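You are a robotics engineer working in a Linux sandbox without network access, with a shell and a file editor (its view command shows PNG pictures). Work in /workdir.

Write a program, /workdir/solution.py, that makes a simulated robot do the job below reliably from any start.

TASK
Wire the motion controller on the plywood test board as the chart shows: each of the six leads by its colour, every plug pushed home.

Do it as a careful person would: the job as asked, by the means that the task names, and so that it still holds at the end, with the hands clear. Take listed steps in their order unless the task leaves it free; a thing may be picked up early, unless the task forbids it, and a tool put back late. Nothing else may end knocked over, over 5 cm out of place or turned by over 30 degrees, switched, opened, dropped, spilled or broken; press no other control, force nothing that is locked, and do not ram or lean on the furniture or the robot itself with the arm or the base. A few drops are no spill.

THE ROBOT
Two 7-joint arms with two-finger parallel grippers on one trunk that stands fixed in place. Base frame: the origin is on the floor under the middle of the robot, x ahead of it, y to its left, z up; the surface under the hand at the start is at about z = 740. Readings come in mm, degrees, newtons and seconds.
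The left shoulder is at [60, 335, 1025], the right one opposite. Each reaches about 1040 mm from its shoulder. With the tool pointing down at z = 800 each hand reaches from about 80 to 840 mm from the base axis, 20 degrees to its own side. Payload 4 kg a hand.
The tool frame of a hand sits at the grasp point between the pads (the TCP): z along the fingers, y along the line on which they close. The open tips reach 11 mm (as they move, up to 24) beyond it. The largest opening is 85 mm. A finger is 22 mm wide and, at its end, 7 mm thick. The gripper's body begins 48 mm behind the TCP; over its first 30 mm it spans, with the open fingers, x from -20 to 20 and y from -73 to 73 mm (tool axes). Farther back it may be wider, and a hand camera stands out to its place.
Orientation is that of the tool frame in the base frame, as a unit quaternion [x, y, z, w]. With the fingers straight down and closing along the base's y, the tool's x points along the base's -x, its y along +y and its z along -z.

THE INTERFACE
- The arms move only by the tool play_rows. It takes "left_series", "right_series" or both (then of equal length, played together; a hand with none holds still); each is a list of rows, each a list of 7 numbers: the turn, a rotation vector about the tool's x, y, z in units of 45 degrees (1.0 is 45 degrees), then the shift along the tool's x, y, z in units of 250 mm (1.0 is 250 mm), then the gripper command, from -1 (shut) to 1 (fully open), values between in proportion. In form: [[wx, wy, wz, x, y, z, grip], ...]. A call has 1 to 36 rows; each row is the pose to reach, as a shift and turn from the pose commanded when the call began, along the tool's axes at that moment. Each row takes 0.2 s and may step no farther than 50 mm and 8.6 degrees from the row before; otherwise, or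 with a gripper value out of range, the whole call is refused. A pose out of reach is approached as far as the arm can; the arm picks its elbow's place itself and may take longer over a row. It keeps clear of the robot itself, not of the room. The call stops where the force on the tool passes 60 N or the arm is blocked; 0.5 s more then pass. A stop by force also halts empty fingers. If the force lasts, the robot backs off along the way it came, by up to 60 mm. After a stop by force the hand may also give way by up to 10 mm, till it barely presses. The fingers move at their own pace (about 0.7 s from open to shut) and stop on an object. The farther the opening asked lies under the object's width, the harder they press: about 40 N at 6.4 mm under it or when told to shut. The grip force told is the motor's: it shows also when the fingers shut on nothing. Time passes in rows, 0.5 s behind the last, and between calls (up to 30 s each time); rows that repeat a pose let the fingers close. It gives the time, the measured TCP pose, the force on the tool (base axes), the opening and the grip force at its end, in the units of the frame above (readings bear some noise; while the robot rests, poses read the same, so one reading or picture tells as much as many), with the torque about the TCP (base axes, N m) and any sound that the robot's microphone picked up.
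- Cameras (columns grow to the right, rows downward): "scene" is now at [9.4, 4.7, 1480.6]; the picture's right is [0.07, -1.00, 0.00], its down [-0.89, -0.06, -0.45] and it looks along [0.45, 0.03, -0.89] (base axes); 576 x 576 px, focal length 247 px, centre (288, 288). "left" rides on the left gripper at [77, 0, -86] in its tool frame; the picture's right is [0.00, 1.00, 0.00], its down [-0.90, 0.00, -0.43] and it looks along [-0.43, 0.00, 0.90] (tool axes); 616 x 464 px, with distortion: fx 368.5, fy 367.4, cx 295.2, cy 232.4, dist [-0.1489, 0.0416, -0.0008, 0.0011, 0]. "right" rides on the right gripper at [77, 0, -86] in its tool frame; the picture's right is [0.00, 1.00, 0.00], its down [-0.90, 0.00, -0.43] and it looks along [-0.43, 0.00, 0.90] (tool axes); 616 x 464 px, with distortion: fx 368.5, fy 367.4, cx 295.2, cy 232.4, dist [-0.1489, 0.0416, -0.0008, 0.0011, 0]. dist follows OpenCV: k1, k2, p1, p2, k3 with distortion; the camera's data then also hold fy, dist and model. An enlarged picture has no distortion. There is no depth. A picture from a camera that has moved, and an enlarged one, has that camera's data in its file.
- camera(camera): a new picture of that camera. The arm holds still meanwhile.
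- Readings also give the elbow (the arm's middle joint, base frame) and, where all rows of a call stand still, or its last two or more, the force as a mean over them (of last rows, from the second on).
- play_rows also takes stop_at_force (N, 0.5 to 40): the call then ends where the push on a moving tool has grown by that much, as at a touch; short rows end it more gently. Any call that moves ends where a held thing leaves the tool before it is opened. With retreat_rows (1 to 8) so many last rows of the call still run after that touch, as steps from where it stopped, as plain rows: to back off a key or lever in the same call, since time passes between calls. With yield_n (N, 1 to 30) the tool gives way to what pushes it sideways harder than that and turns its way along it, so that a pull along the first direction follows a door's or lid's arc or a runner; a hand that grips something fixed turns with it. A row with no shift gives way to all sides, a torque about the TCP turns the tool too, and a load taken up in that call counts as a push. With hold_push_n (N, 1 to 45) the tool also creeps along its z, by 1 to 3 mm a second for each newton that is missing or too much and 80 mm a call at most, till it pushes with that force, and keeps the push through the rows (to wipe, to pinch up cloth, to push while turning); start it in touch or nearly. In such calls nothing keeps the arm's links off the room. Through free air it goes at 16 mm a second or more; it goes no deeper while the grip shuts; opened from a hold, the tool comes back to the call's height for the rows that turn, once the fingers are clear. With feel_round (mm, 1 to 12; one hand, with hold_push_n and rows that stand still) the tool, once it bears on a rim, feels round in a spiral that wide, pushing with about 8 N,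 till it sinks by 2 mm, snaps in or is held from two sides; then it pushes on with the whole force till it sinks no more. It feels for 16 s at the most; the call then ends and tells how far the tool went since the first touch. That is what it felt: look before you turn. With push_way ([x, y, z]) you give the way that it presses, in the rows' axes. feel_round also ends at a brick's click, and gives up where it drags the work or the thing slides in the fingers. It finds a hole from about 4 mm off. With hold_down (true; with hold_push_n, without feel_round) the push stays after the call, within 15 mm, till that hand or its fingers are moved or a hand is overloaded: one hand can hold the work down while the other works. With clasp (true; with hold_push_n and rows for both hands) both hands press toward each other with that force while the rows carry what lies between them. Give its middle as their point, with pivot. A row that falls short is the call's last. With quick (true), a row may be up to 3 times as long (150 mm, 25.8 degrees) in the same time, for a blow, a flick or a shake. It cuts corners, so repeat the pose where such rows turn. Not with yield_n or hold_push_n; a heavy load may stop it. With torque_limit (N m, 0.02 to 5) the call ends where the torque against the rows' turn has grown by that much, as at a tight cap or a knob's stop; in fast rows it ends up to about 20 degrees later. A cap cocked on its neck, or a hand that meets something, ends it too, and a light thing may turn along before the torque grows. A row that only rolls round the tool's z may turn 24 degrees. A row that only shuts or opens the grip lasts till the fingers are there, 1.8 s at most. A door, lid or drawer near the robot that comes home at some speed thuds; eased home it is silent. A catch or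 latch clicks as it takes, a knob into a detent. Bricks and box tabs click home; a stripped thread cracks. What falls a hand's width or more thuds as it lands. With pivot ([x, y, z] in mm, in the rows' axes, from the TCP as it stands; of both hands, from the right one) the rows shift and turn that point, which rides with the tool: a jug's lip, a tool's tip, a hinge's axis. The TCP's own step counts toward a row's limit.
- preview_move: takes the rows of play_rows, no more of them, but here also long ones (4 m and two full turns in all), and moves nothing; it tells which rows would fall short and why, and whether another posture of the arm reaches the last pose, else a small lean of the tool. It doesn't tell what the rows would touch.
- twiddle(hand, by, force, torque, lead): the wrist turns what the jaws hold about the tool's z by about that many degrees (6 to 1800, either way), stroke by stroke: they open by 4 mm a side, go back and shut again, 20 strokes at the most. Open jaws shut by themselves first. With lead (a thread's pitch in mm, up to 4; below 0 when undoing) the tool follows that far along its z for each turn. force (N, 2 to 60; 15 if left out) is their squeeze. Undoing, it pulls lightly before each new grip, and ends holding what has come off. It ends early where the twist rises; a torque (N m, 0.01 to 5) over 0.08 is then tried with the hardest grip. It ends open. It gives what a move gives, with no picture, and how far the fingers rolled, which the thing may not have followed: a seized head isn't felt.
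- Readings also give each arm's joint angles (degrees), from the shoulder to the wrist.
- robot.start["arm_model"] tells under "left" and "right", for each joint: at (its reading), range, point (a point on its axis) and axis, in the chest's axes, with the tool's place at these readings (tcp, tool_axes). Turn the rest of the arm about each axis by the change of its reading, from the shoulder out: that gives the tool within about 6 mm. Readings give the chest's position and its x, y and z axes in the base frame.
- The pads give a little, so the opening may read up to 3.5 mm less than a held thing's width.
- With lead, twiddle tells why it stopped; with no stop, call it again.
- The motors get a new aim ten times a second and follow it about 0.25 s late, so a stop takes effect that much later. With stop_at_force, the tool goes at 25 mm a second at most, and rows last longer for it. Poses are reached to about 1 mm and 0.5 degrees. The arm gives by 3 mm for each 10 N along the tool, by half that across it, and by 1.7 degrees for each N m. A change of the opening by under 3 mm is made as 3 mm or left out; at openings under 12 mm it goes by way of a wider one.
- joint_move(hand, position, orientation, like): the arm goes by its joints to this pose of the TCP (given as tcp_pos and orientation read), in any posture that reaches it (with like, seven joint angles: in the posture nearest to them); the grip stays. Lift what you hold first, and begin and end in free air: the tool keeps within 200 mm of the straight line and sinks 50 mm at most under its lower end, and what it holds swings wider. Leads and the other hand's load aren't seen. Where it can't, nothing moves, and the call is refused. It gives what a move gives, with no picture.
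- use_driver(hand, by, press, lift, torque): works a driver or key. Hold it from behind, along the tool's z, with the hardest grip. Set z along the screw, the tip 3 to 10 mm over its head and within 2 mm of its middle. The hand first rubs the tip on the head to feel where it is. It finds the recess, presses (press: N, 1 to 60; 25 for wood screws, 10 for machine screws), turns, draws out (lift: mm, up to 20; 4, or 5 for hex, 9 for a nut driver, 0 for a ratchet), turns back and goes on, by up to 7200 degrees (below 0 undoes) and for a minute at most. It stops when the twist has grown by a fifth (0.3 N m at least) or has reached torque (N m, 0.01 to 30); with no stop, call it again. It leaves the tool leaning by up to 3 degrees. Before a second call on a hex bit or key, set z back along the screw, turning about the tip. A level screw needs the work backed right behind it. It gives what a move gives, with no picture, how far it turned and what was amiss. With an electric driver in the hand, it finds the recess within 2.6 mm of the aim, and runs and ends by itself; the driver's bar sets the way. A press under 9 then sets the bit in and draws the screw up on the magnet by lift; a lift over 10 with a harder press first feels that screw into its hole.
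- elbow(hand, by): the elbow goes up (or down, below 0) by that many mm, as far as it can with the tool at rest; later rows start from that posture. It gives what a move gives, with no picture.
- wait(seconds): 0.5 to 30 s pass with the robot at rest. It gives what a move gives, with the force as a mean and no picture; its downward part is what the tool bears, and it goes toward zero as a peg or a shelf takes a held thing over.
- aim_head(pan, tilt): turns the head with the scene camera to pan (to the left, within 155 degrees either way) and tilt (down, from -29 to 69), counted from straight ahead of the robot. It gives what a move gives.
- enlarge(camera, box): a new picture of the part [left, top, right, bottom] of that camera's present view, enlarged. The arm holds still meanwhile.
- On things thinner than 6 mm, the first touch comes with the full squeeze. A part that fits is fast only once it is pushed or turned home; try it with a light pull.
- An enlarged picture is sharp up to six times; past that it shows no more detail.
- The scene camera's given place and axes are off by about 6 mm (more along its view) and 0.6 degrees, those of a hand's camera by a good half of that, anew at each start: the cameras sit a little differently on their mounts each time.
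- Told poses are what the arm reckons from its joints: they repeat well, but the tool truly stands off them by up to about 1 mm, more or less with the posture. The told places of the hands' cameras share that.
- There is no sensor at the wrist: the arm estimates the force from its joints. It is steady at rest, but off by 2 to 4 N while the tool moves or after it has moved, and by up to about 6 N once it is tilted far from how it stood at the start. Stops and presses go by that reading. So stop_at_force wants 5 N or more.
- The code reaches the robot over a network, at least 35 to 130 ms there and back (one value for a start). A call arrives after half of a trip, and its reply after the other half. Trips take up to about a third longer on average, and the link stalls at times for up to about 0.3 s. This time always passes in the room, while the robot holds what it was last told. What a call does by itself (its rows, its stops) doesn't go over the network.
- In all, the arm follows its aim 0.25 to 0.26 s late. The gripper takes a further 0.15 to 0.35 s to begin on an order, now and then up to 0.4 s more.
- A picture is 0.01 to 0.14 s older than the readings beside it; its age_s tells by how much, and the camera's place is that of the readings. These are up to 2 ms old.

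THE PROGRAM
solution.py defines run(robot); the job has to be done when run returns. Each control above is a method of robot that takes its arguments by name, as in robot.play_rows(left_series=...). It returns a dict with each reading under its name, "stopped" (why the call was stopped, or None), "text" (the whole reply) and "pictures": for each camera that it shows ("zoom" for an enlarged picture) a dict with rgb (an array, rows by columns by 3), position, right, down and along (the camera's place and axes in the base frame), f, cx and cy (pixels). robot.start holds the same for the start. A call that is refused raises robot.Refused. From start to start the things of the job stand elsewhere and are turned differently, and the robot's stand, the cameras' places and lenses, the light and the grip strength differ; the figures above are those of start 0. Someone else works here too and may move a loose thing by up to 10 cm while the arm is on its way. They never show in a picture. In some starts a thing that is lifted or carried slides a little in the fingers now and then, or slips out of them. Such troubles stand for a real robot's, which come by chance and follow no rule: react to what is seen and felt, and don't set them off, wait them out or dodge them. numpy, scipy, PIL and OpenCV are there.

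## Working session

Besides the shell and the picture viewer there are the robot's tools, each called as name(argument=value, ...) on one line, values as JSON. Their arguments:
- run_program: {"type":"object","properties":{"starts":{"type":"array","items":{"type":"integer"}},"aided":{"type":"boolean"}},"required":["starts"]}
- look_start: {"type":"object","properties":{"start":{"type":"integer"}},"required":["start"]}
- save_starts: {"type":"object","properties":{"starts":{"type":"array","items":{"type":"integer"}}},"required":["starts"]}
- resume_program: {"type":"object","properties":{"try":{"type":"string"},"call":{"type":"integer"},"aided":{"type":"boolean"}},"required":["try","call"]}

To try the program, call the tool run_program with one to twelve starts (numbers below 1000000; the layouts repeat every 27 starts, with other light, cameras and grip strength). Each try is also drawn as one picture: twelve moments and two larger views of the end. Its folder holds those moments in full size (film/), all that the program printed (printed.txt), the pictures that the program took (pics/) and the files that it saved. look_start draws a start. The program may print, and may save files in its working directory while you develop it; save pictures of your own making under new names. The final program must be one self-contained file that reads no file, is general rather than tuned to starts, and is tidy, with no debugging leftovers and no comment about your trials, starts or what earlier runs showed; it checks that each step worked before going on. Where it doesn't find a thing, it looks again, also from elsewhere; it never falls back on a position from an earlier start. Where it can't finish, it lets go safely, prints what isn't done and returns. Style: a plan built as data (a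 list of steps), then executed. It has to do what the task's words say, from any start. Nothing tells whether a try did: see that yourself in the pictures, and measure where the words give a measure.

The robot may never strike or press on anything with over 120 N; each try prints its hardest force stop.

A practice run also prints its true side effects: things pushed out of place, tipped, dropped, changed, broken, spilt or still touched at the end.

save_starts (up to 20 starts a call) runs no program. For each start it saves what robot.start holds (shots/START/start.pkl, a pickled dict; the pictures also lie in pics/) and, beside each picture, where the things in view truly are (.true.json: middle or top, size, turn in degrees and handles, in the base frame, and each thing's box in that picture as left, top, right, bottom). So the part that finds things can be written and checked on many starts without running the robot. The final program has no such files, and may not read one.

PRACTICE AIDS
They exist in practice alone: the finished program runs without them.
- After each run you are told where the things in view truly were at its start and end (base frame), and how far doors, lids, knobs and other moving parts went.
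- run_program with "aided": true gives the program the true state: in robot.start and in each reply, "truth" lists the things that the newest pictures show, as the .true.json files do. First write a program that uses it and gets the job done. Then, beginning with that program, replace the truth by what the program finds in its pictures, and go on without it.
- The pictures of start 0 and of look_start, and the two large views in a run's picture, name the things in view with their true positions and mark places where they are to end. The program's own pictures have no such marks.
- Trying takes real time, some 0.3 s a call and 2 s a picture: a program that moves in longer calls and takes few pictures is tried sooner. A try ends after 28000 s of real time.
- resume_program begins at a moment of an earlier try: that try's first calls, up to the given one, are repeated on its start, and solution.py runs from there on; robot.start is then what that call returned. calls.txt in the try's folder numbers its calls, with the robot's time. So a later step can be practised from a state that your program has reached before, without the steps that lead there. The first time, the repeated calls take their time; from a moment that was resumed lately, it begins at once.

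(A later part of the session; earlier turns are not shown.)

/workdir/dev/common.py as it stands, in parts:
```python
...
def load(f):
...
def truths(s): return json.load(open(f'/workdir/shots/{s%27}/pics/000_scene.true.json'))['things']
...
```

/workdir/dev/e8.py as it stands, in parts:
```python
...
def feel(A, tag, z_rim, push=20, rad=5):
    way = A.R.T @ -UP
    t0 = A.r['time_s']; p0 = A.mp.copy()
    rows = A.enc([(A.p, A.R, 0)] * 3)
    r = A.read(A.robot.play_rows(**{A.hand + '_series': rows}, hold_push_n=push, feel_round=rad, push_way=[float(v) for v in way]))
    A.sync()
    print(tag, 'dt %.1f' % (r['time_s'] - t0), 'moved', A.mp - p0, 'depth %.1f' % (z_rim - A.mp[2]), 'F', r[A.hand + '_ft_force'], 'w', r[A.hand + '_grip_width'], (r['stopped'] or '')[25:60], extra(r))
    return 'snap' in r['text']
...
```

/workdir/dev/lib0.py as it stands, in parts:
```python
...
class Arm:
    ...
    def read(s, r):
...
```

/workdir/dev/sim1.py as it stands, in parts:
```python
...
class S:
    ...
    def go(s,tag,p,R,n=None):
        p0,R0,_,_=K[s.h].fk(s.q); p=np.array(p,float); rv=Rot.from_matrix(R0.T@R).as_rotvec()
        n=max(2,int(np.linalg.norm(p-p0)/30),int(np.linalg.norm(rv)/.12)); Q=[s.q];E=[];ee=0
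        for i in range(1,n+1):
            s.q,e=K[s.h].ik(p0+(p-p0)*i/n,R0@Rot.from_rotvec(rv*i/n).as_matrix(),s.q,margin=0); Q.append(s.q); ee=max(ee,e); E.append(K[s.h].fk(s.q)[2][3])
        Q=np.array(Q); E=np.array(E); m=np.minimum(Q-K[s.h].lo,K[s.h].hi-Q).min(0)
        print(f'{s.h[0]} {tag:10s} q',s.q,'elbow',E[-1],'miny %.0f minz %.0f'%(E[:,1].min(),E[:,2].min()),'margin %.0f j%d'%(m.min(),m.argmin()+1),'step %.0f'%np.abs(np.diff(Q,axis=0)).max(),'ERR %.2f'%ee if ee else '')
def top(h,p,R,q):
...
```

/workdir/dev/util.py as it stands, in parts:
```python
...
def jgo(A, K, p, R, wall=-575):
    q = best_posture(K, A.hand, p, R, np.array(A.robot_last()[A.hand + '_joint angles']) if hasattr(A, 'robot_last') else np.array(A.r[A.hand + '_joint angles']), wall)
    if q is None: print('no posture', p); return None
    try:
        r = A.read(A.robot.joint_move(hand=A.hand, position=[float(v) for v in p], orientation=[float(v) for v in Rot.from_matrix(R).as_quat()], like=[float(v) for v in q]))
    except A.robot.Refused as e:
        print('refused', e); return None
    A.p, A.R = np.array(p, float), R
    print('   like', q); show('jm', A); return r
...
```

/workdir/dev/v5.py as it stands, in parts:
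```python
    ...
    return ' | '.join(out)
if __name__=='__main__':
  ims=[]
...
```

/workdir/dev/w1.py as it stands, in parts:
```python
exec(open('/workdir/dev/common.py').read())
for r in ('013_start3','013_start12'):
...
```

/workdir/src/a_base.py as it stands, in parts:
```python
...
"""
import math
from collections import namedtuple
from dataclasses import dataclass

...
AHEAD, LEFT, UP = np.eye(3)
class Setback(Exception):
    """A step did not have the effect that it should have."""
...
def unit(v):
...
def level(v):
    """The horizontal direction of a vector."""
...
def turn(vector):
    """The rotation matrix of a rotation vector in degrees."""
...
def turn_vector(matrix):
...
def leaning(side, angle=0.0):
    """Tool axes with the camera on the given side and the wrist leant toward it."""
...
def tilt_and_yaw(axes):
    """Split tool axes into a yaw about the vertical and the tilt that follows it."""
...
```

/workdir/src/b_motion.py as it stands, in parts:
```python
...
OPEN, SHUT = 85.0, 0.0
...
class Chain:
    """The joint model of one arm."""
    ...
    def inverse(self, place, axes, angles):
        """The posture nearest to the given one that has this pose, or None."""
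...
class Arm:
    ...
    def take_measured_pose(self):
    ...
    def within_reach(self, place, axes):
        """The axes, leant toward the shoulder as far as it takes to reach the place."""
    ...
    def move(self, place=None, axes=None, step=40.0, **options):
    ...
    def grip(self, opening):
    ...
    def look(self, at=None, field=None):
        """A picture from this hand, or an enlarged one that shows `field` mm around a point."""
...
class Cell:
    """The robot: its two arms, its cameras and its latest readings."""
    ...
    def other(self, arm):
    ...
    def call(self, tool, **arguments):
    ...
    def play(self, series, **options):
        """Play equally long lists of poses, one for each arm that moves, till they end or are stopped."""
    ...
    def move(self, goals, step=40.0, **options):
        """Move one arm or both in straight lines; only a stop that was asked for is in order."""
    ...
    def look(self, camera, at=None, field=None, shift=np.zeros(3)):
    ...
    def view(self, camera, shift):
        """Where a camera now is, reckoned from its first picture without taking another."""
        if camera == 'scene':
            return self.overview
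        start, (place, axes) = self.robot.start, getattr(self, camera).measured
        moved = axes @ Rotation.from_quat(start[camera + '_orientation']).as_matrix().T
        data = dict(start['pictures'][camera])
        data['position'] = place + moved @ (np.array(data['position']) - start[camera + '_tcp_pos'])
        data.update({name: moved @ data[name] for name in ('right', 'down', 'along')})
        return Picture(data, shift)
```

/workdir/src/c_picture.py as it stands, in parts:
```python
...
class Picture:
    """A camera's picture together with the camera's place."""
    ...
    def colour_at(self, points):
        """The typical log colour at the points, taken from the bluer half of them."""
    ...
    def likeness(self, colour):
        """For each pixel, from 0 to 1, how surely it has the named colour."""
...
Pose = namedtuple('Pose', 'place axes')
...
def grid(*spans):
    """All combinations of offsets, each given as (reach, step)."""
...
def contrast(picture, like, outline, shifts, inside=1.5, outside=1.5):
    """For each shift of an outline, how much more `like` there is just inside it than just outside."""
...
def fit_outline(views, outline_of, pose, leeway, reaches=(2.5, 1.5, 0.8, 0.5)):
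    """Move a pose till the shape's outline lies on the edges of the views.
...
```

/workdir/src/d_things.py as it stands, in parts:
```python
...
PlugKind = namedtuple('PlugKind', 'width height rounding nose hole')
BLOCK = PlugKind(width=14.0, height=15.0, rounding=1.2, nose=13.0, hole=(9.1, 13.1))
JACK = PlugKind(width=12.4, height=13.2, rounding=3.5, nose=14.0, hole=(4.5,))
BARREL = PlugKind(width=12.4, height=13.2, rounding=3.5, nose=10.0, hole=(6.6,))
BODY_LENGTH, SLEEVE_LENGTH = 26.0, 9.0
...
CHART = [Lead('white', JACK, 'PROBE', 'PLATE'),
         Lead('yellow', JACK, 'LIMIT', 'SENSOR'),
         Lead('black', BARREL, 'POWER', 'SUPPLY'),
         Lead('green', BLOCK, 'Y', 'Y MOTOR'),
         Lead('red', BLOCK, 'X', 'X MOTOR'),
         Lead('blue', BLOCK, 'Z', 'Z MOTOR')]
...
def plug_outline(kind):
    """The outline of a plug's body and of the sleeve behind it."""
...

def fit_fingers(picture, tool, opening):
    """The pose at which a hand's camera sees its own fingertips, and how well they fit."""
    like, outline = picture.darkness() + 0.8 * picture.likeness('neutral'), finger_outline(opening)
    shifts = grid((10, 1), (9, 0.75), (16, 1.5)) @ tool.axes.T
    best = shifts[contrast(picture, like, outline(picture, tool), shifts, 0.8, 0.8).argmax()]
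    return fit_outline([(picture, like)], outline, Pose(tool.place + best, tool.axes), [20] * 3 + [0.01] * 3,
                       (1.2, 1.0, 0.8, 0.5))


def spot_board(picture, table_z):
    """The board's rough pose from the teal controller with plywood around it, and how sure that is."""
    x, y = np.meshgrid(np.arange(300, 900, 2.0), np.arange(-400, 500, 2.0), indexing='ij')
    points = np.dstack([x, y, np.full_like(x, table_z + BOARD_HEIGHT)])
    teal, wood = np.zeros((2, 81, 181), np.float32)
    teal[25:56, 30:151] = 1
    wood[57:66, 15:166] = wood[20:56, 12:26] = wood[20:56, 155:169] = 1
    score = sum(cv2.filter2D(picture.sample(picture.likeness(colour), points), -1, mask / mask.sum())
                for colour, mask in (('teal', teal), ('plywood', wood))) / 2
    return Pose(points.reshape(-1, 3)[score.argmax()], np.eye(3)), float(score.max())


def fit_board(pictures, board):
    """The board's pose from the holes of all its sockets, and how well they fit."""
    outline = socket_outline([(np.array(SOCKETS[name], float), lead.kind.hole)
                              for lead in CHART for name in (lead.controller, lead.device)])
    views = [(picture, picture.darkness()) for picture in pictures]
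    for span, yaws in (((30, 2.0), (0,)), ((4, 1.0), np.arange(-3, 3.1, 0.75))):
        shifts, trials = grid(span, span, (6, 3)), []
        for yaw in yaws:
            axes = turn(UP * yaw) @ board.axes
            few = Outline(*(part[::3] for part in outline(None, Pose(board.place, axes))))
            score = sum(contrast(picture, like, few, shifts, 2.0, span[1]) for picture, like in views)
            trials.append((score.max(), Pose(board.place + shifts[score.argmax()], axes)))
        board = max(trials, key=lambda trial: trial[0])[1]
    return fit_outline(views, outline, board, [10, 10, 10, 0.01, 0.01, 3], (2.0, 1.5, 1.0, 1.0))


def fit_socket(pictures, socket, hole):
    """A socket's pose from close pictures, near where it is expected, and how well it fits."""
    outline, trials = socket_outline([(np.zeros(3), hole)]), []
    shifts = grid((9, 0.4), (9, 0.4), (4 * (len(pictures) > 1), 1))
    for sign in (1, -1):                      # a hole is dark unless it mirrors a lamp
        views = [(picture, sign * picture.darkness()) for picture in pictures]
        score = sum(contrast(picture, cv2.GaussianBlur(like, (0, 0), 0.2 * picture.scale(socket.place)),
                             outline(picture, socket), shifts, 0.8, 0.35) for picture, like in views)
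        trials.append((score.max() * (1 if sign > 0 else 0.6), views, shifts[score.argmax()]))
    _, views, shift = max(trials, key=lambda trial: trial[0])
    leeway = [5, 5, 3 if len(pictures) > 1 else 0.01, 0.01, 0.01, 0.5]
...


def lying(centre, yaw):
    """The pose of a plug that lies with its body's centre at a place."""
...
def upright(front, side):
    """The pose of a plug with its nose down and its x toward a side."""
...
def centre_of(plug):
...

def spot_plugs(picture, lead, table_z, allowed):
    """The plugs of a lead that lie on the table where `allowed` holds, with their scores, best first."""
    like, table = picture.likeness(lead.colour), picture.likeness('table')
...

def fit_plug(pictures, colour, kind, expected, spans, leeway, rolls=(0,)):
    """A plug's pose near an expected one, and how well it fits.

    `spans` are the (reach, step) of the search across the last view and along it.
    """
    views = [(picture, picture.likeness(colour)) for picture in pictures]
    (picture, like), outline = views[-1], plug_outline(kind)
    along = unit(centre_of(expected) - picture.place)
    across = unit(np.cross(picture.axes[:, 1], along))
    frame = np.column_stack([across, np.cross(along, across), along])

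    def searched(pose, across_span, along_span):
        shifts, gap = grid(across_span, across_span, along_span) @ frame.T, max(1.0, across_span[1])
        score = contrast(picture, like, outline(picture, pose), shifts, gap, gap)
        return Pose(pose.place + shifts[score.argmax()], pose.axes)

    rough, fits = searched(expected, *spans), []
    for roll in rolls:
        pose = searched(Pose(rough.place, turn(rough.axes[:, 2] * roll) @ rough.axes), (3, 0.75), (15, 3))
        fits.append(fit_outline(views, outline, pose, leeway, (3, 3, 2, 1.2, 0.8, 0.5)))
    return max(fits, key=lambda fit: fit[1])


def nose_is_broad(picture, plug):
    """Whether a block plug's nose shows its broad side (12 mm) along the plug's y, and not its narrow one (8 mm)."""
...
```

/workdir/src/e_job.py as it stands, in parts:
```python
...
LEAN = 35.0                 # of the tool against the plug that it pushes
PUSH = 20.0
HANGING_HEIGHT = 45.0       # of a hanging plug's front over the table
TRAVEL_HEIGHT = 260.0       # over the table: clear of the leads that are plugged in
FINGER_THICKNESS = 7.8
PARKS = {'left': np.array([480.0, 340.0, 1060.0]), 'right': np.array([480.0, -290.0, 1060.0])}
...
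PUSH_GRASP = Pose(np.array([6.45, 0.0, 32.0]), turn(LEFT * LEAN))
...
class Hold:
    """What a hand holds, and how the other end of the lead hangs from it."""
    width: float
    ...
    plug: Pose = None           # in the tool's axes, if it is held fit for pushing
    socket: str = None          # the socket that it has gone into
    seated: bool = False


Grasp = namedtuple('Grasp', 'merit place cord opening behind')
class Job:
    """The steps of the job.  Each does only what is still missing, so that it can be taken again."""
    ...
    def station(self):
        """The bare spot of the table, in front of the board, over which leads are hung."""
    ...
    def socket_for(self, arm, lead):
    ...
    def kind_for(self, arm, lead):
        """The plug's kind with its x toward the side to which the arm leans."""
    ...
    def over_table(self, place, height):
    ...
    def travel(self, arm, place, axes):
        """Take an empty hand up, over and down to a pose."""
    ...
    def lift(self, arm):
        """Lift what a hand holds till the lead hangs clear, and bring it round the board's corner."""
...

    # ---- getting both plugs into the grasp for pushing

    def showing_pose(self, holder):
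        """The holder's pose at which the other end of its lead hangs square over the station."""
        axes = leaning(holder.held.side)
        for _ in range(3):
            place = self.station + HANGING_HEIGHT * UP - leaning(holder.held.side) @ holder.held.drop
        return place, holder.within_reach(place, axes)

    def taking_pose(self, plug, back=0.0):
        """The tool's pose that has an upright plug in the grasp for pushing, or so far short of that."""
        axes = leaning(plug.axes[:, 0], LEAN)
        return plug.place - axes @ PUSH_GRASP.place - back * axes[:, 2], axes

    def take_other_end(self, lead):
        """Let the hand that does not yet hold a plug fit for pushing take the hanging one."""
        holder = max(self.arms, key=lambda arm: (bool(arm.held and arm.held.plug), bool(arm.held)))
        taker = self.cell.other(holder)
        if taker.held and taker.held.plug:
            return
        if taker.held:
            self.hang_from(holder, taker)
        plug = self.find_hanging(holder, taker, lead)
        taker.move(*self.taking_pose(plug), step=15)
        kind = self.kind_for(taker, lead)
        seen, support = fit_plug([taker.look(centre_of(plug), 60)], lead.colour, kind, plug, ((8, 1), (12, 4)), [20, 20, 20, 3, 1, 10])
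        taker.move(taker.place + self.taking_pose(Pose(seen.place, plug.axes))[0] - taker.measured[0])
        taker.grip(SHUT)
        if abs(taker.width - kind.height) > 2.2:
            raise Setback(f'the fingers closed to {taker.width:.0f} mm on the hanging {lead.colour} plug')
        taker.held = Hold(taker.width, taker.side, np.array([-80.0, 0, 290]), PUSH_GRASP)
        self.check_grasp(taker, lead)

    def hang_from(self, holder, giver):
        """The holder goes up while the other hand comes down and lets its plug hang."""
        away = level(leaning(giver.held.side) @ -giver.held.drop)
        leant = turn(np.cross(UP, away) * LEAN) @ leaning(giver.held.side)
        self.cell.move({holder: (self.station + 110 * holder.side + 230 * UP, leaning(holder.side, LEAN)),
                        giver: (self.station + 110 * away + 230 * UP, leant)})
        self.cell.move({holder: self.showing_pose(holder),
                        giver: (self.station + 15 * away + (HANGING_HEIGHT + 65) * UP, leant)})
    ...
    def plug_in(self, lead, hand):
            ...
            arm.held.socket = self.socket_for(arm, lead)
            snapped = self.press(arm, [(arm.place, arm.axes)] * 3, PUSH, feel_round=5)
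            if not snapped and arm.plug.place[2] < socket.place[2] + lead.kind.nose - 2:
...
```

View /workdir/out/a.png

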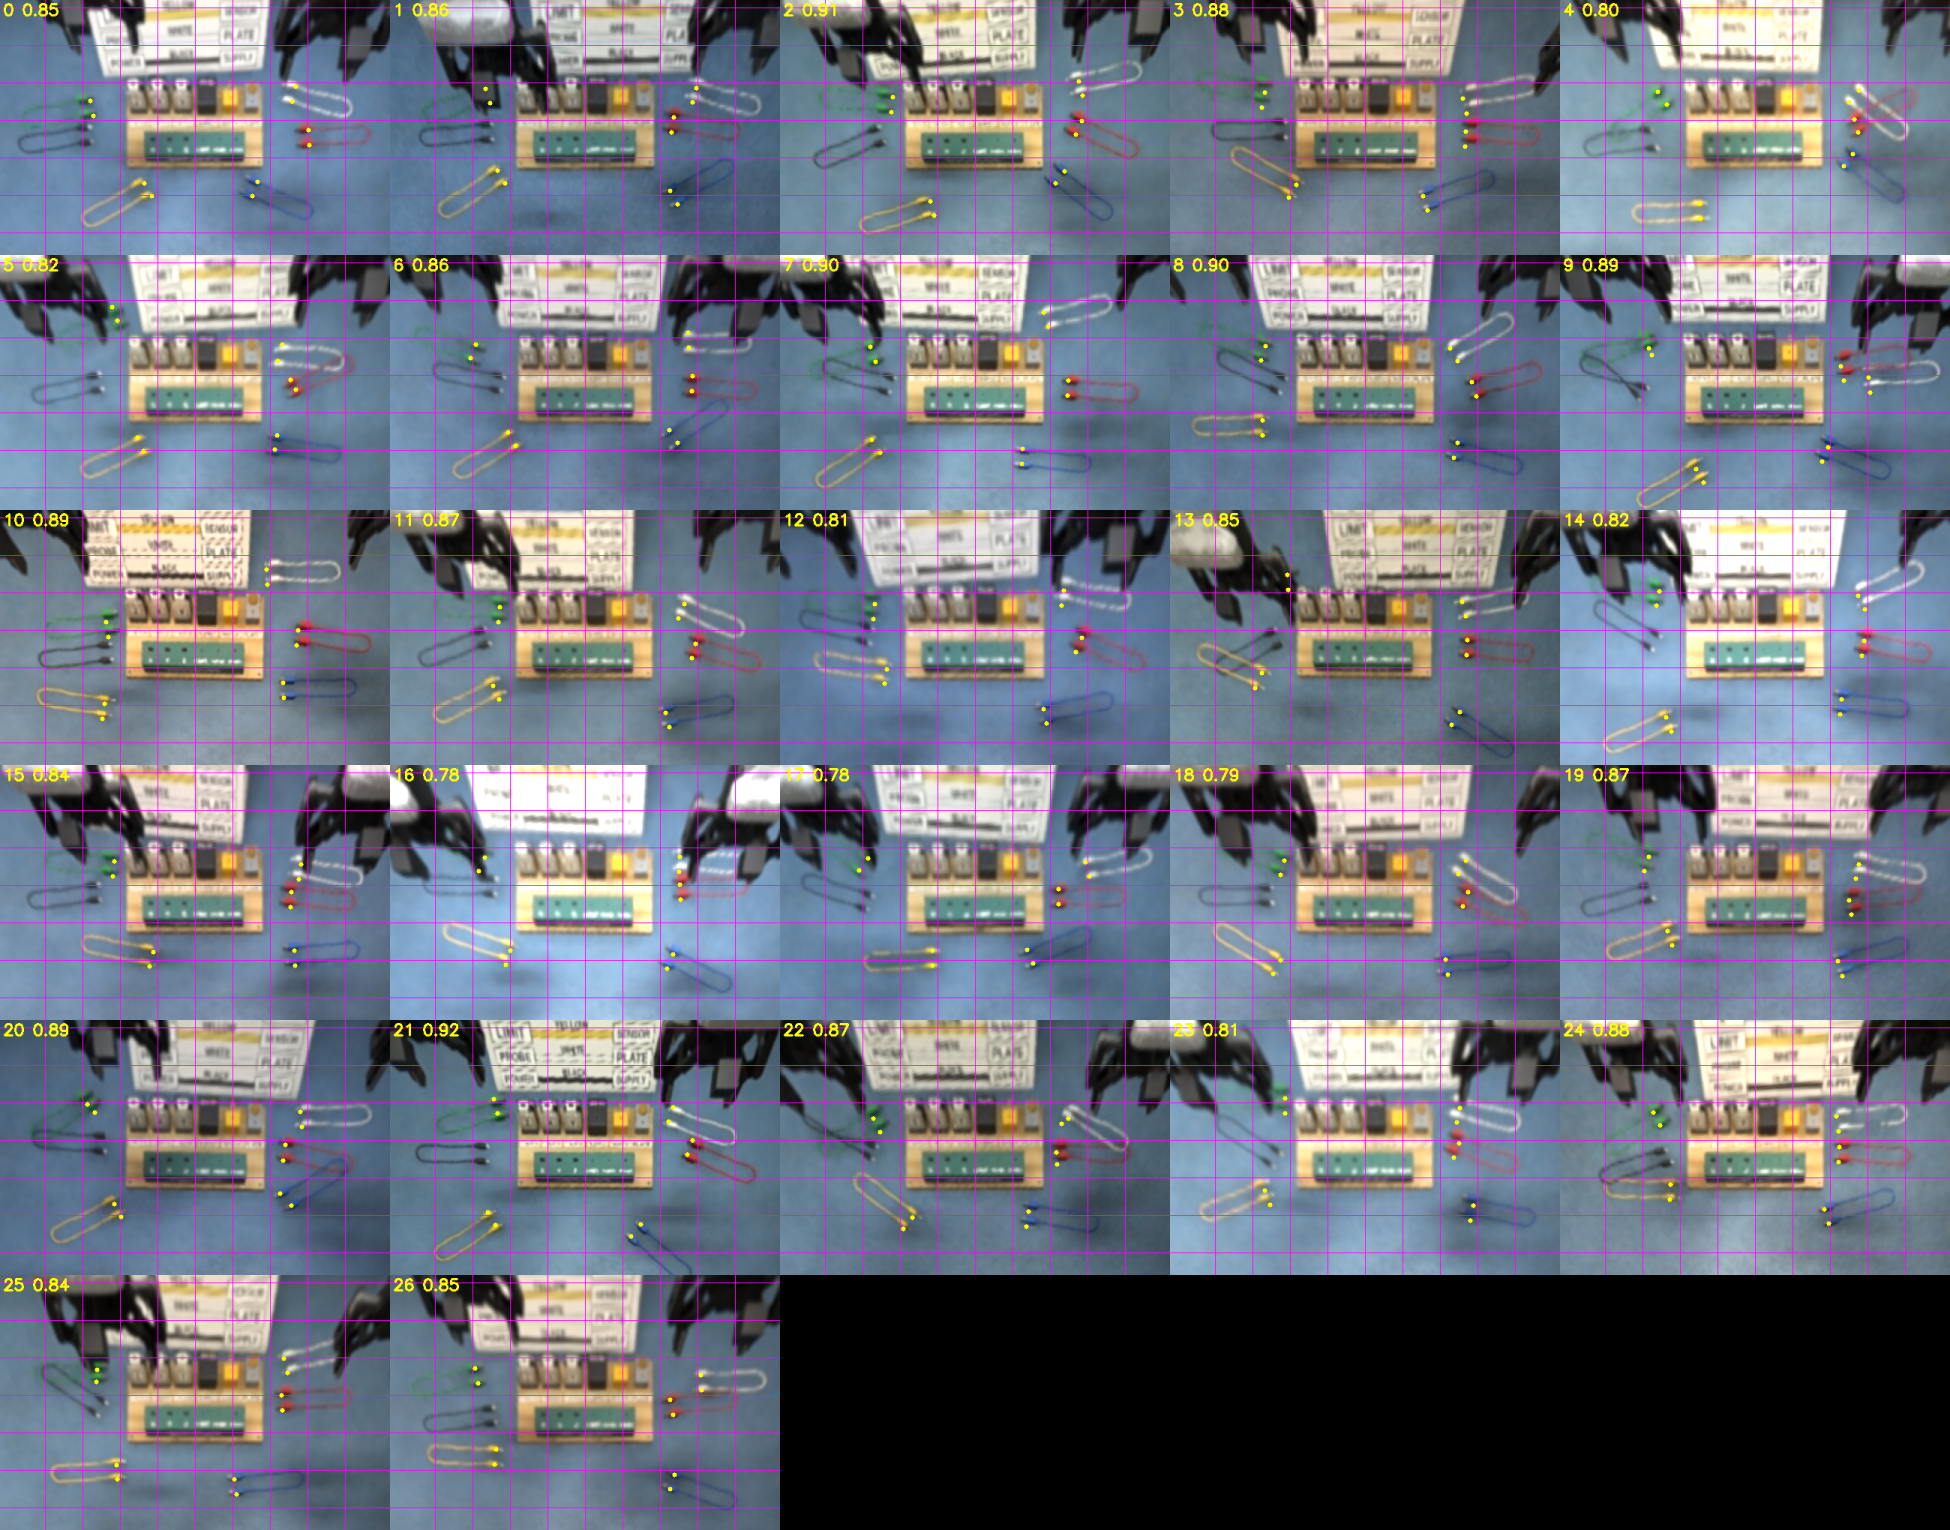

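```bash
cd /workdir && cp src/e_job.py out/e_job_013.py && python3 - <<'E'
import re
p='src/d_things.py'; s=open(p).read()
a=s.index('def fit_plug('); b=s.index('def nose_is_broad')
s=s[:a]+'''def fit_plug(pictures, colour, kind, expected, spans, leeway, rolls=(0,)):
    """A plug's pose near an expected one, and how well it fits.

    `spans` are the (reach, step) of the search across the first view and along it.
    """
    views, outline = [(picture, picture.likeness(colour)) for picture in pictures], plug_outline(kind)
    along = unit(centre_of(expected) - pictures[0].place)
    across = unit(np.cross(pictures[0].axes[:, 1], along))
    frame = np.column_stack([across, np.cross(along, across), along])

    def searched(pose, across_span, along_span):
        shifts, gap = grid(across_span, across_span, along_span) @ frame.T, max(1.0, across_span[1])
        score = sum(contrast(picture, like, outline(picture, pose), shifts, gap, gap) for picture, like in views)
        return Pose(pose.place + shifts[score.argmax()], pose.axes)

    rough, fits = searched(expected, *spans), []
    for roll in rolls:
        pose = searched(Pose(rough.place, turn(rough.axes[:, 2] * roll) @ rough.axes), (3, 0.75), (spans[1][0] / 6, 2))
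        fits.append(fit_outline(views, outline, pose, leeway, (3, 3, 2, 1.2, 0.8, 0.5)))
    return max(fits, key=lambda fit: fit[1])


'''+s[b:]
s=s.replace("JACK = PlugKind(width=12.4, height=13.2, rounding=3.5","JACK = PlugKind(width=12.0, height=13.0, rounding=3.5").replace("BARREL = PlugKind(width=12.4, height=13.2, rounding=3.5","BARREL = PlugKind(width=12.0, height=13.0, rounding=3.5")
open(p,'w').write(s)

p='src/a_base.py'; s=open(p).read()
s=s.replace("import math\n","import math\nimport re\n")
open(p,'w').write(s)

p='src/e_job.py'; s=open(p).read()
a=s.index('    # ---- getting both plugs into the grasp for pushing')
s=s[:a]+'''    # ---- getting both plugs into the grasp for pushing

    def showing_pose(self, holder, height=HANGING_HEIGHT):
        """The holder's pose at which the other end of its lead hangs square over the station."""
        axes = leaning(holder.held.side)
        place = self.station + height * UP - axes @ holder.held.drop
        return place, holder.within_reach(place, axes)

    def taking_pose(self, plug, back=0.0, aside=0.0):
        """The tool's pose that has a plug in the grasp for pushing, or so far short of it and toward the robot."""
        axes = plug.axes @ PUSH_GRASP.axes.T
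        inward = -np.sign(self.station @ level(axes[:, 1])) * axes[:, 1]
        return plug.place - axes @ PUSH_GRASP.place - back * axes[:, 2] + aside * inward, axes

    def take_other_end(self, lead):
        """Let a hand that does not yet hold a plug fit for pushing take the hanging one."""
        holder = max(self.arms, key=lambda arm: (bool(arm.held and arm.held.plug), bool(arm.held)))
        taker = self.cell.other(holder)
        if taker.held and taker.held.plug:
            return
        if taker.held:
            self.hand_over(taker, holder)
        self.reach_for_hanging(holder, taker, lead)
        self.take_for_pushing(taker, lead)

    def take_for_pushing(self, arm, lead):
        arm.grip(SHUT)
        if abs(arm.width - self.kind_for(arm, lead).height) > 2.2:
            raise Setback(f'the fingers closed to {arm.width:.0f} mm on the {lead.colour} plug')
        arm.held = Hold(arm.width, arm.side, np.array([-57.0, 0, 300]), PUSH_GRASP)

    def hand_over(self, giver, holder):
        """The holder goes up while the giver comes down, sets its plug on the table and draws back from the cord."""
        away = level(leaning(giver.held.side) @ -giver.held.drop)
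        leant = turn(np.cross(UP, away) * (55 if giver.held.drop[0] > 0 else LEAN)) @ leaning(giver.held.side)
        self.cell.move({holder: (self.station + 100 * holder.side + 230 * UP, leaning(holder.side, LEAN)),
                        giver: (self.station + 130 * away + 230 * UP, leant)})
        self.check_hold()
        self.cell.move({holder: self.showing_pose(holder, -15), giver: (self.station + 70 * away + 55 * UP, leant)})
        giver.held = None
        giver.grip(45)
        giver.move(giver.place - 110 * giver.axes[:, 2], step=20)
        self.travel(giver, self.station + 210 * giver.outward + TRAVEL_HEIGHT * UP, leaning(giver.side, LEAN))

    def reach_for_hanging(self, holder, taker, lead):
        """Set the taker's open fingers round the hanging plug, once that hangs still, square and within reach."""
        kind, square = self.kind_for(taker, lead), upright(self.station + HANGING_HEIGHT * UP, taker.side)
        rolls, twist = (range(-45, 45, 15), 20) if lead.kind is BLOCK else ((0,), 0.1)
        for _ in range(5):
            holder.move(*self.showing_pose(holder), step=20)
            taker.opening = 60
            self.travel(taker, *self.taking_pose(square, 90, 80))
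            self.cell.call('wait', seconds=STILLING_TIME)
            self.check_hold()
            pictures = [taker.look(square.place, 170)]
            plug, support = fit_plug(pictures, lead.colour, kind, square, ((70, 2), (60, 12)), [20, 20, 20, 4, 1, twist], rolls)
            if support < 0.45:
                self.put_down(holder)
                raise Setback(f'the {lead.colour} plug does not hang where it should')
            roll, off = (tilt_and_yaw(plug.axes)[1] - tilt_and_yaw(square.axes)[1] + 45) % 90 - 45, plug.place - square.place
            plug = Pose(plug.place, turn(tilt_and_yaw(plug.axes)[0]) @ turn(UP * roll) @ square.axes)
            if abs(roll) < 20 and np.abs(off).max() < 35:
                taker.move(*self.taking_pose(plug, 90), step=25)
                taker.move(*self.taking_pose(plug, 35), step=25)
                pictures.append(taker.look(centre_of(plug), 70))
                plug, support = fit_plug(pictures, lead.colour, kind, plug, ((4, 1), (30, 1.5)), [9, 9, 9, 4, 2.5, twist])
                if lead.kind is BLOCK and support > 0.5 and nose_is_broad(pictures[1], plug) != (kind.height > kind.width):
                    roll += 90
                elif support > 0.5:
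                    taker.move(*self.taking_pose(plug), step=15)
                    seen, _ = fit_plug([taker.look(centre_of(plug), 70)], lead.colour, kind, plug, ((12, 1), (0, 1)),
                                       [0.01, 3, 3, 3, 0.1, 0.1])
                    if np.linalg.norm(seen.place - plug.place) < 3:
                        return
                taker.move(*self.taking_pose(plug, 110), step=25)
            holder.held.drop = holder.held.drop + off @ leaning(holder.held.side)
            sides = [s * turn(UP * -roll) @ holder.held.side for s in (1, -1)]
            holder.held.side = min(sides, key=lambda side: leaning(side) @ holder.held.drop @ (holder.outward + holder.side))
        self.put_down(holder)
        raise Setback(f'the {lead.colour} plug does not hang still and square')

    # ---- plugging in

    def pushing_pose(self, arm, lead, front):
        """The tool's pose that has its plug upright and square to the socket, with its front at a place."""
        yaw = 30 if arm is self.cell.left and lead.kind is not BLOCK else 0       # keeps the camera off the motors
        axes = leaning(turn(UP * yaw) @ self.board.axes @ arm.side, LEAN)
        return front - axes @ PUSH_GRASP.place, axes

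    def carry_to(self, lead, fronts):
        self.cell.move({arm: self.pushing_pose(arm, lead, front) for arm, front in fronts.items()}, 30)
        self.check_hold()

    def over_station(self):
        """Where the two plugs are held before they cross the board."""
        return {self.cell.left: self.station + [50, 60, CARRYING_HEIGHT],
                self.cell.right: self.station + [-80, -40, CARRYING_HEIGHT]}

    def carry(self, lead):
        """Bring both plugs over their sockets."""
        sockets = {arm: self.socket(self.socket_for(arm, lead)).place for arm in self.arms}
        self.carry_to(lead, self.over_station())
        self.carry_to(lead, {arm: self.over_table(place, CARRYING_HEIGHT) for arm, place in sockets.items()})
        self.carry_to(lead, {arm: place + (lead.kind.nose + 45) * UP for arm, place in sockets.items()})

    def aim(self, arm, lead):
        """Set a plug's nose just over its socket, by two pictures from different heights."""
        socket, pictures = self.socket(self.socket_for(arm, lead)), []
        for height in (45, 10):
            self.carry_to(lead, {arm: socket.place + (lead.kind.nose + height) * UP})
            pictures.append(arm.look(socket.place, 50))
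            socket, support = fit_socket(pictures, socket, lead.kind.hole)
            if support < 0.5:
                raise Setback(f'the socket {self.socket_for(arm, lead)} is not clear to see')
        self.carry_to(lead, {arm: socket.place + (lead.kind.nose + 3) * UP})

    def press(self, arm, poses, force, **options):
        """Play poses while pressing straight down, and return what the robot tells of it."""
        reply = self.cell.play({arm: poses}, hold_push_n=force, push_way=(arm.axes.T @ -UP).tolist(), **options)
        arm.take_measured_pose()
        return reply['text']

    def plug_in(self, lead, hand):
        """Feel a plug into its socket and push it till it snaps home; one that binds on the way is rocked."""
        arm = getattr(self.cell, hand)
        for spiral in (5, 8):
            self.aim(arm, lead)
            arm.held.in_socket = True
            told = self.press(arm, [(arm.place, arm.axes)] * 3, PUSH, feel_round=spiral)
            sunk = re.search(r'first touch: \\[.*?, *(-?[\\d.]+)\\]', told)
            if 'snap' not in told and sunk and float(sunk[1]) < -1.2:
                angles = np.interp(np.arange(35), [1, 8, 10, 24, 26, 33], [0, 7, 7, -7, -7, 0])
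                rocking = [(arm.place, arm.axes @ turn(LEFT * angle)) for angle in angles]
                told = self.press(arm, rocking, PUSH, pivot=PUSH_GRASP.place.tolist())
                self.press(arm, [(arm.place, arm.axes)] * 8, 2)
            if 'snap' in told:
                return
            self.unplug(arm)
        arm.held.plug = None
        raise Setback(f'the {lead.colour} plug does not go into {self.socket_for(arm, lead)}')

    def unplug(self, arm):
        arm.move(arm.place + 40 * UP, step=5)
        arm.held.in_socket = False

    def let_go(self, lead):
        """Open both hands and draw them back along their fingers."""
        for arm in self.arms:
            arm.held = None
            arm.grip(30)
        self.wired.add(lead)
        self.cell.move({arm: (arm.place - 120 * arm.axes[:, 2], arm.axes) for arm in self.arms}, 20)

    # ---- setbacks

    def check_hold(self):
        """Notice whatever has left the fingers."""
        lost = [arm for arm in self.arms if arm.held and arm.width < arm.held.width / 2]
        for arm in lost:
            arm.held = None
        if lost:
            raise Setback(f'the lead has slipped from the {lost[0].hand} hand')

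    def recover(self, lead):
        """After a setback, take empty hands out of the way and what is still held back to the station."""
        self.check_hold()
        holders = [arm for arm in self.arms if arm.held]
        for arm in self.arms:
            if not arm.held:
                self.withdraw(arm)
            elif arm.held.in_socket:
                self.unplug(arm)
        if len(holders) == 1:
            self.lift(holders[0])
        elif holders and any(arm.place[0] > self.station[0] + 100 for arm in holders):
            self.cell.move({arm: (self.over_table(arm.place, CARRYING_HEIGHT + 30), arm.axes) for arm in holders}, 30)
            self.carry_to(lead, self.over_station())

    def withdraw(self, arm):
        """Open an empty hand and take it back along its fingers and out of the way."""
        if np.linalg.norm(arm.place - PARKS[arm.hand]) > 5:
            arm.grip(max(30, arm.width))
            if arm.place[2] < self.table_z + 150:
                arm.move(arm.place - 100 * arm.axes[:, 2], step=20)
            self.travel(arm, PARKS[arm.hand], leaning(LEFT))

    def put_down(self, holder):
        """Lay a lead that hangs from one hand on the bare table in front of the board."""
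        self.withdraw(self.cell.other(holder))
        self.lift(holder)
        away = -leaning(holder.held.side) @ holder.held.drop * [1, 1, 0]
        place, axes = self.showing_pose(holder)
        holder.move(place - 90 * holder.outward, axes, 25)
        holder.move(self.station + 110 * holder.outward + away * [1, 0, 0] + 55 * UP, leaning(holder.held.side), 20)
        holder.held = None
        self.withdraw(holder)

    def give_up(self, lead):
        """Leave a lead on the table and the hands empty."""
        self.recover(lead)
        left, right = self.arms
        if left.held and right.held:
            self.hand_over(*((left, right) if left.held.drop[0] > 0 else (right, left)))
        for arm in self.arms:
            if arm.held:
                self.put_down(arm)


# ---------------------------------------------------------------- the plan

# The steps of a stage are taken in their order; after a setback, the stage is taken again from its first step.
Stage = namedtuple('Stage', 'name lead steps')
ATTEMPTS = 7

PLAN = [Stage('finding the board', None, [('find_board',), ('calibrate', 'left'), ('calibrate', 'right'), ('survey',)]),
        *(Stage(f'the {lead.colour} lead from {lead.controller} to {lead.device}', lead,
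                [('pick_up', lead), ('take_other_end', lead), ('take_other_end', lead), ('carry', lead),
                 ('plug_in', lead, 'left'), ('plug_in', lead, 'right'), ('let_go', lead)]) for lead in CHART),
        Stage('clearing the hands', None, [('park',)])]


def carry_out(job, stage):
    """Take the steps of a stage, as often as it needs; tells whether they were done."""
    for attempt in range(ATTEMPTS):
        try:
            if attempt and stage.lead:
                job.recover(stage.lead)
            for step, *arguments in stage.steps:
                getattr(job, step)(*arguments)
            return True
        except Setback as setback:
            print(f'Setback with {stage.name}: {setback}.')
    return False


def run(robot):
    job = Job(robot)
    for stage in PLAN:
        if not carry_out(job, stage):
            print(f'Not done: {stage.name}.')
            if stage.lead is None:
                return
            carry_out(job, stage._replace(steps=[('give_up', stage.lead)]))
'''
s=s.replace('''    socket: str = None          # the socket that it has gone into
    seated: bool = False
''','''    in_socket: bool = False
''')
s=s.replace('''TRAVEL_HEIGHT = 260.0 ''','''CARRYING_HEIGHT = 230.0     # of a held plug's front over the table
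STILLING_TIME = 10.0        # seconds in which a hanging lead comes to rest
TRAVEL_HEIGHT = 260.0 ''')
open(p,'w').write(s)
E
cat > dev/fake.py <<'E'
"""kinematic fake robot: checks logic and reach without pictures"""
exec(open('/workdir/dev/common.py').read())
import random
class Fake:
    class Refused(Exception): pass
    def __init__(s,n,slip=0):
        s.start=pickle.load(open(f'/workdir/shots/{n}/start.pkl','rb')); s.r=dict(s.start); s.t=0; s.slip=slip
        s.ch={h:Chain(s.start,h) for h in ('left','right')}
        s.q={h:np.array(s.start[h+'_joint angles']) for h in s.ch}
        s.pose={h:(np.array(s.start[h+'_tcp_pos']),Rotation.from_quat(s.start[h+'_orientation']).as_matrix()) for h in s.ch}
        s.w={h:85. for h in s.ch}; s.want=13; s.minmargin=99; s.notes=[]
    def reply(s,text='',stopped=None):
        r=dict(s.r); r.update(text=text,stopped=stopped,time_s=s.t)
        for h in s.ch:
            r[h+'_tcp_pos']=s.pose[h][0].tolist(); r[h+'_orientation']=Rotation.from_matrix(s.pose[h][1]).as_quat().tolist()
            r[h+'_joint angles']=s.q[h].tolist(); r[h+'_grip_width']=s.w[h]
        return r
    def play_rows(s,**k):
        for h in s.ch:
            rows=k.get(h+'_series')
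            if not rows: continue
            p0,R0=s.pose[h]; last=(p0,R0)
            for row in rows:
                p,R=p0+R0@np.array(row[3:6])*250,R0@turn(np.array(row[:3])*45)
                assert np.linalg.norm(p-last[0])<=50 and np.linalg.norm(turn_vector(R@last[1].T))<=8.6,'step'
                last=(p,R); q=s.ch[h].inverse(p,R,s.q[h])
                if q is None: s.notes.append(f'noik {h} {p}'); continue
                # drift toward elbow-up
                s.q[h]=q; m=np.minimum(q-s.ch[h].low,s.ch[h].high-q)
                if m.min()<s.minmargin: s.minmargin=m.min(); s.where=(h,int(m.argmin())+1,np.round(p))
            s.pose[h]=last; o=(row[6]+1)/2*85
            if o>1: s.w[h]=o
            elif s.w[h]>20: s.w[h]=s.want
            elif random.random()<s.slip: s.w[h]=0.3
        s.t+=0.5+0.2*len(rows or k.get('left_series'))
        if 'feel_round' in k: return s.reply('first touch: [1, 2, -14.0]\nheard: snap' if random.random()>s.slip*10 else 'first touch: [1, 2, -0.1]','x')
        return s.reply()
    def joint_move(s,hand,position,orientation,like):
        s.q[hand]=np.array(like); s.pose[hand]=(np.array(position),Rotation.from_quat(orientation).as_matrix()); s.t+=4; return s.reply()
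    def wait(s,seconds): s.t+=seconds; return s.reply()
    def aim_head(s,**k): return s.reply()
def stub(n,robot):
    g=globals(); T=truths(n)
    pic=Picture(robot.start['pictures']['scene']); pic.table_colour=pic.colour_at((np.array([400,50,740.])+grid((60,4),(250,4),(0,1)))[None])
    B,_=_spot_board(pic,740)
    Cell.look=lambda *a,**k: pic
    g['spot_board']=lambda *a:(B,1.); g['fit_board']=lambda *a:(B,1.); g['fit_fingers']=lambda p,tool,w:(tool,1.)
    g['fit_socket']=lambda p,s,h:(s,1.); g['fit_plug']=lambda p,c,k,e,*a:(e,1. if random.random()>robot.slip*3 else 0.)
    Picture.colour_at=lambda *a:0
    def plugs(lead):
        robot.want=lead.kind.width+.5
        out=[]
        for t in T:
            if t['name']==lead.colour+' plug':
                c=np.array(t['centre'],float); L=[u for u in T if u['name']==lead.colour+' lead']
                d=c-np.array(L[0]['centre']) if L else -np.sign(c[1]-B.place[1])*LEFT
                out.append((1.,lying(c,math.degrees(math.atan2(d[1],d[0])))))
        return out or [(1.,lying(B.place+[30,280,-36],-90))]
    g['spot_plugs']=lambda p,lead,*a:plugs(lead)
    def bg(self,arm,lead,near,reach):
        p=min((p for _,p in plugs(lead)),key=lambda p:np.linalg.norm(centre_of(p)-near)); return Grasp(1.,centre_of(p),-level(p.axes[:,2]),26,0)
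    Job.best_grasp=bg
    g['nose_is_broad']=lambda p,plug: (abs(plug.axes[0,0])>.7) != (random.random()<robot.slip*10)
_spot_board=spot_board; _colour_at=Picture.colour_at
if __name__=='__main__':
    slip=float(sys.argv[1])
    for n in map(int,sys.argv[2:]):
        random.seed(n); Picture.colour_at=_colour_at; r=Fake(n%27,slip); stub(n%27,r); t=time.time(); run(r)
        print('start',n,'sim time %.0f'%r.t,'margin %.0f'%r.minmargin,r.where,r.notes[:3],'cpu %.0f'%(time.time()-t),flush=True)
E
python3 dev/fake.py 0 0 3 12
```

```text
Setback with the white lead from PROBE to PLATE: the joints allow no straight way.
Setback with the white lead from PROBE to PLATE: the joints allow no straight way.
Setback with the white lead from PROBE to PLATE: the joints allow no straight way.
Setback with the white lead from PROBE to PLATE: the joints allow no straight way.
Setback with the white lead from PROBE to PLATE: the joints allow no straight way.
Setback with the white lead from PROBE to PLATE: the joints allow no straight way.
Setback with the white lead from PROBE to PLATE: the joints allow no straight way.
Not done: the white lead from PROBE to PLATE.
Setback with the white lead from PROBE to PLATE: the joints allow no straight way.
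Setback with the white lead from PROBE to PLATE: the joints allow no straight way.
Setback with the white lead from PROBE to PLATE: the joints allow no straight way.
Setback with the white lead from PROBE to PLATE: the joints allow no straight way.
Setback with the white lead from PROBE to PLATE: the joints allow no straight way.
Setback with the white lead from PROBE to PLATE: the joints allow no straight way.
Setback with the white lead from PROBE to PLATE: the joints allow no straight way.
Setback with the yellow lead from LIMIT to SENSOR: the joints allow no straight way.
Setback with the yellow lead from LIMIT to SENSOR: the joints allow no straight way.
Setback with the yellow lead from LIMIT to SENSOR: the joints allow no straight way.
Setback with the yellow lead from LIMIT to SENSOR: the joints allow no straight way.
Setback with the yellow lead from LIMIT to SENSOR: the joints allow no straight way.
Setback with the yellow lead from LIMIT to SENSOR: the joints allow no straight way.
Setback with the yellow lead from LIMIT to SENSOR: the joints allow no straight way.
Not done: the yellow lead from LIMIT to SENSOR.
Setback with the yellow lead from LIMIT to SENSOR: the joints allow no straight way.
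Setback with the yellow lead from LIMIT to SENSOR: the joints allow no straight way.
Setback with the yellow lead from LIMIT to SENSOR: the joints allow no straight way.
Setback with the yellow lead from LIMIT to SENSOR: the joints allow no straight way.
Setback with the yellow lead from LIMIT to SENSOR: the joints allow no straight way.
Setback with the yellow lead from LIMIT to SENSOR: the joints allow no straight way.
Setback with the yellow lead from LIMIT to SENSOR: the joints allow no straight way.
Setback with the black lead from POWER to SUPPLY: the joints allow no straight way.
Setback with the black lead from POWER to SUPPLY: the joints allow no straight way.
Setback with the black lead from POWER to SUPPLY: the joints allow no straight way.
Setback with the black lead from POWER to SUPPLY: the joints allow no straight way.
Setback with the black lead from POWER to SUPPLY: the joints allow no straight way.
Setback with the black lead from POWER to SUPPLY: the joints allow no straight way.
Setback with the black lead from POWER to SUPPLY: the joints allow no straight way.
Not done: the black lead from POWER to SUPPLY.
Setback with the black lead from POWER to SUPPLY: the joints allow no straight way.
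Setback with the black lead from POWER to SUPPLY: the joints allow no straight way.
Setback with the black lead from POWER to SUPPLY: the joints allow no straight way.
Setback with the black lead from POWER to SUPPLY: the joints allow no straight way.
Setback with the black lead from POWER to SUPPLY: the joints allow no straight way.
Setback with the black lead from POWER to SUPPLY: the joints allow no straight way.
Setback with the black lead from POWER to SUPPLY: the joints allow no straight way.
Setback with the green lead from Y to Y MOTOR: the joints allow no straight way.
Setback with the green lead from Y to Y MOTOR: the joints allow no straight way.
Setback with the green lead from Y to Y MOTOR: the joints allow no straight way.
Setback with the green lead from Y to Y MOTOR: the joints allow no straight way.
Setback with the green lead from Y to Y MOTOR: the joints allow no straight way.
Setback with the green lead from Y to Y MOTOR: the joints allow no straight way.
Setback with the green lead from Y to Y MOTOR: the joints allow no straight way.
Not done: the green lead from Y to Y MOTOR.
Setback with the green lead from Y to Y MOTOR: the joints allow no straight way.
Setback with the green lead from Y to Y MOTOR: the joints allow no straight way.
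Setback with the green lead from Y to Y MOTOR: the joints allow no straight way.
Setback with the green lead from Y to Y MOTOR: the joints allow no straight way.
Setback with the green lead from Y to Y MOTOR: the joints allow no straight way.
Setback with the green lead from Y to Y MOTOR: the joints allow no straight way.
Setback with the green lead from Y to Y MOTOR: the joints allow no straight way.
Setback with the red lead from X to X MOTOR: the joints allow no straight way.
Setback with the red lead from X to X MOTOR: the joints allow no straight way.
Setback with the red lead from X to X MOTOR: the joints allow no straight way.
Setback with the red lead from X to X MOTOR: the joints allow no straight way.
Setback with the red lead from X to X MOTOR: the joints allow no straight way.
Setback with the red lead from X to X MOTOR: the joints allow no straight way.
Setback with the red lead from X to X MOTOR: the joints allow no straight way.
Not done: the red lead from X to X MOTOR.
Setback with the red lead from X to X MOTOR: the joints allow no straight way.
Setback with the red lead from X to X MOTOR: the joints allow no straight way.
Setback with the red lead from X to X MOTOR: the joints allow no straight way.
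Setback with the red lead from X to X MOTOR: the joints allow no straight way.
Setback with the red lead from X to X MOTOR: the joints allow no straight way.
Setback with the red lead from X to X MOTOR: the joints allow no straight way.
Setback with the red lead from X to X MOTOR: the joints allow no straight way.
Setback with the blue lead from Z to Z MOTOR: the joints allow no straight way.
Setback with the blue lead from Z to Z MOTOR: the joints allow no straight way.
Setback with the blue lead from Z to Z MOTOR: the joints allow no straight way.
Setback with the blue lead from Z to Z MOTOR: the joints allow no straight way.
Setback with the blue lead from Z to Z MOTOR: the joints allow no straight way.
Setback with the blue lead from Z to Z MOTOR: the joints allow no straight way.
Setback with the blue lead from Z to Z MOTOR: the joints allow no straight way.
Not done: the blue lead from Z to Z MOTOR.
Setback with the blue lead from Z to Z MOTOR: the joints allow no straight way.
Setback with the blue lead from Z to Z MOTOR: the joints allow no straight way.
Setback with the blue lead from Z to Z MOTOR: the joints allow no straight way.
Setback with the blue lead from Z to Z MOTOR: the joints allow no straight way.
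Setback with the blue lead from Z to Z MOTOR: the joints allow no straight way.
Setback with the blue lead from Z to Z MOTOR: the joints allow no straight way.
Setback with the blue lead from Z to Z MOTOR: the joints allow no straight way.
start 0 sim time 235 margin 8 ('left', 4, array([312., 103., 889.])) [] cpu 6
start 3 sim time 706 margin 0 ('right', 7, array([ 410., -100.,  795.])) [] cpu 3Traceback (most recent call last):
  File "/workdir/dev/fake.py", line 68, in <module>
    random.seed(n); Picture.colour_at=_colour_at; r=Fake(n%27,slip); stub(n%27,r); t=time.time(); run(r)
                                                                                                  ~~~^^^
  File "/workdir/src/e_job.py", line 471, in run
    if not carry_out(job, stage):
           ~~~~~~~~~^^^^^^^^^^^^
  File "/workdir/src/e_job.py", line 461, in carry_out
    getattr(job, step)(*arguments)
    ~~~~~~~~~~~~~~~~~~^^^^^^^^^^^^
  File "/workdir/src/e_job.py", line 254, in take_other_end
    self.hand_over(taker, holder)
    ~~~~~~~~~~~~~~^^^^^^^^^^^^^^^
  File "/workdir/src/e_job.py", line 275, in hand_over
    self.travel(giver, self.station + 210 * giver.outward + TRAVEL_HEIGHT * UP, leaning(giver.side, LEAN))
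    ~~~~~~~~~~~^^^^^^^^^^^^^^^^^^^^^^^^^^^^^^^^^^^^^^^^^^^^^^^^^^^^^^^^^^^^^^^^^^^^^^^^^^^^^^^^^^^^^^^^^^^
  File "/workdir/src/e_job.py", line 81, in travel
    arm.move(above, leant, 45.0)
    ~~~~~~~~^^^^^^^^^^^^^^^^^^^^
  File "/workdir/src/b_motion.py", line 152, in move
    return self.cell.move({self: (place, self.axes if axes is None else axes)}, step, **options)
           ~~~~~~~~~~~~~~^^^^^^^^^^^^^^^^^^^^^^^^^^^^^^^^^^^^^^^^^^^^^^^^^^^^^^^^^^^^^^^^^^^^^^^
  File "/workdir/src/b_motion.py", line 216, in move
    reply = self.play(series, **options)
  File "/workdir/src/b_motion.py", line 196, in play
    reply = self.call('play_rows', **{f'{arm.hand}_series': arm.rows(p) for arm, p in part.items()}, **options)
  File "/workdir/src/b_motion.py", line 185, in call
    self.readings = getattr(self.robot, tool)(**arguments)
                    ~~~~~~~~~~~~~~~~~~~~~~~~~^^^^^^^^^^^^^
  File "/workdir/dev/fake.py", line 25, in play_rows
    assert np.linalg.norm(p-last[0])<=50 and np.linalg.norm(turn_vector(R@last[1].T))<=8.6,'step'
           ^^^^^^^^^^^^^^^^^^^^^^^^^^^^^^^^^^^^^^^^^^^^^^^^^^^^^^^^^^^^^^^^^^^^^^^^^^^^^^^
AssertionError: step
```

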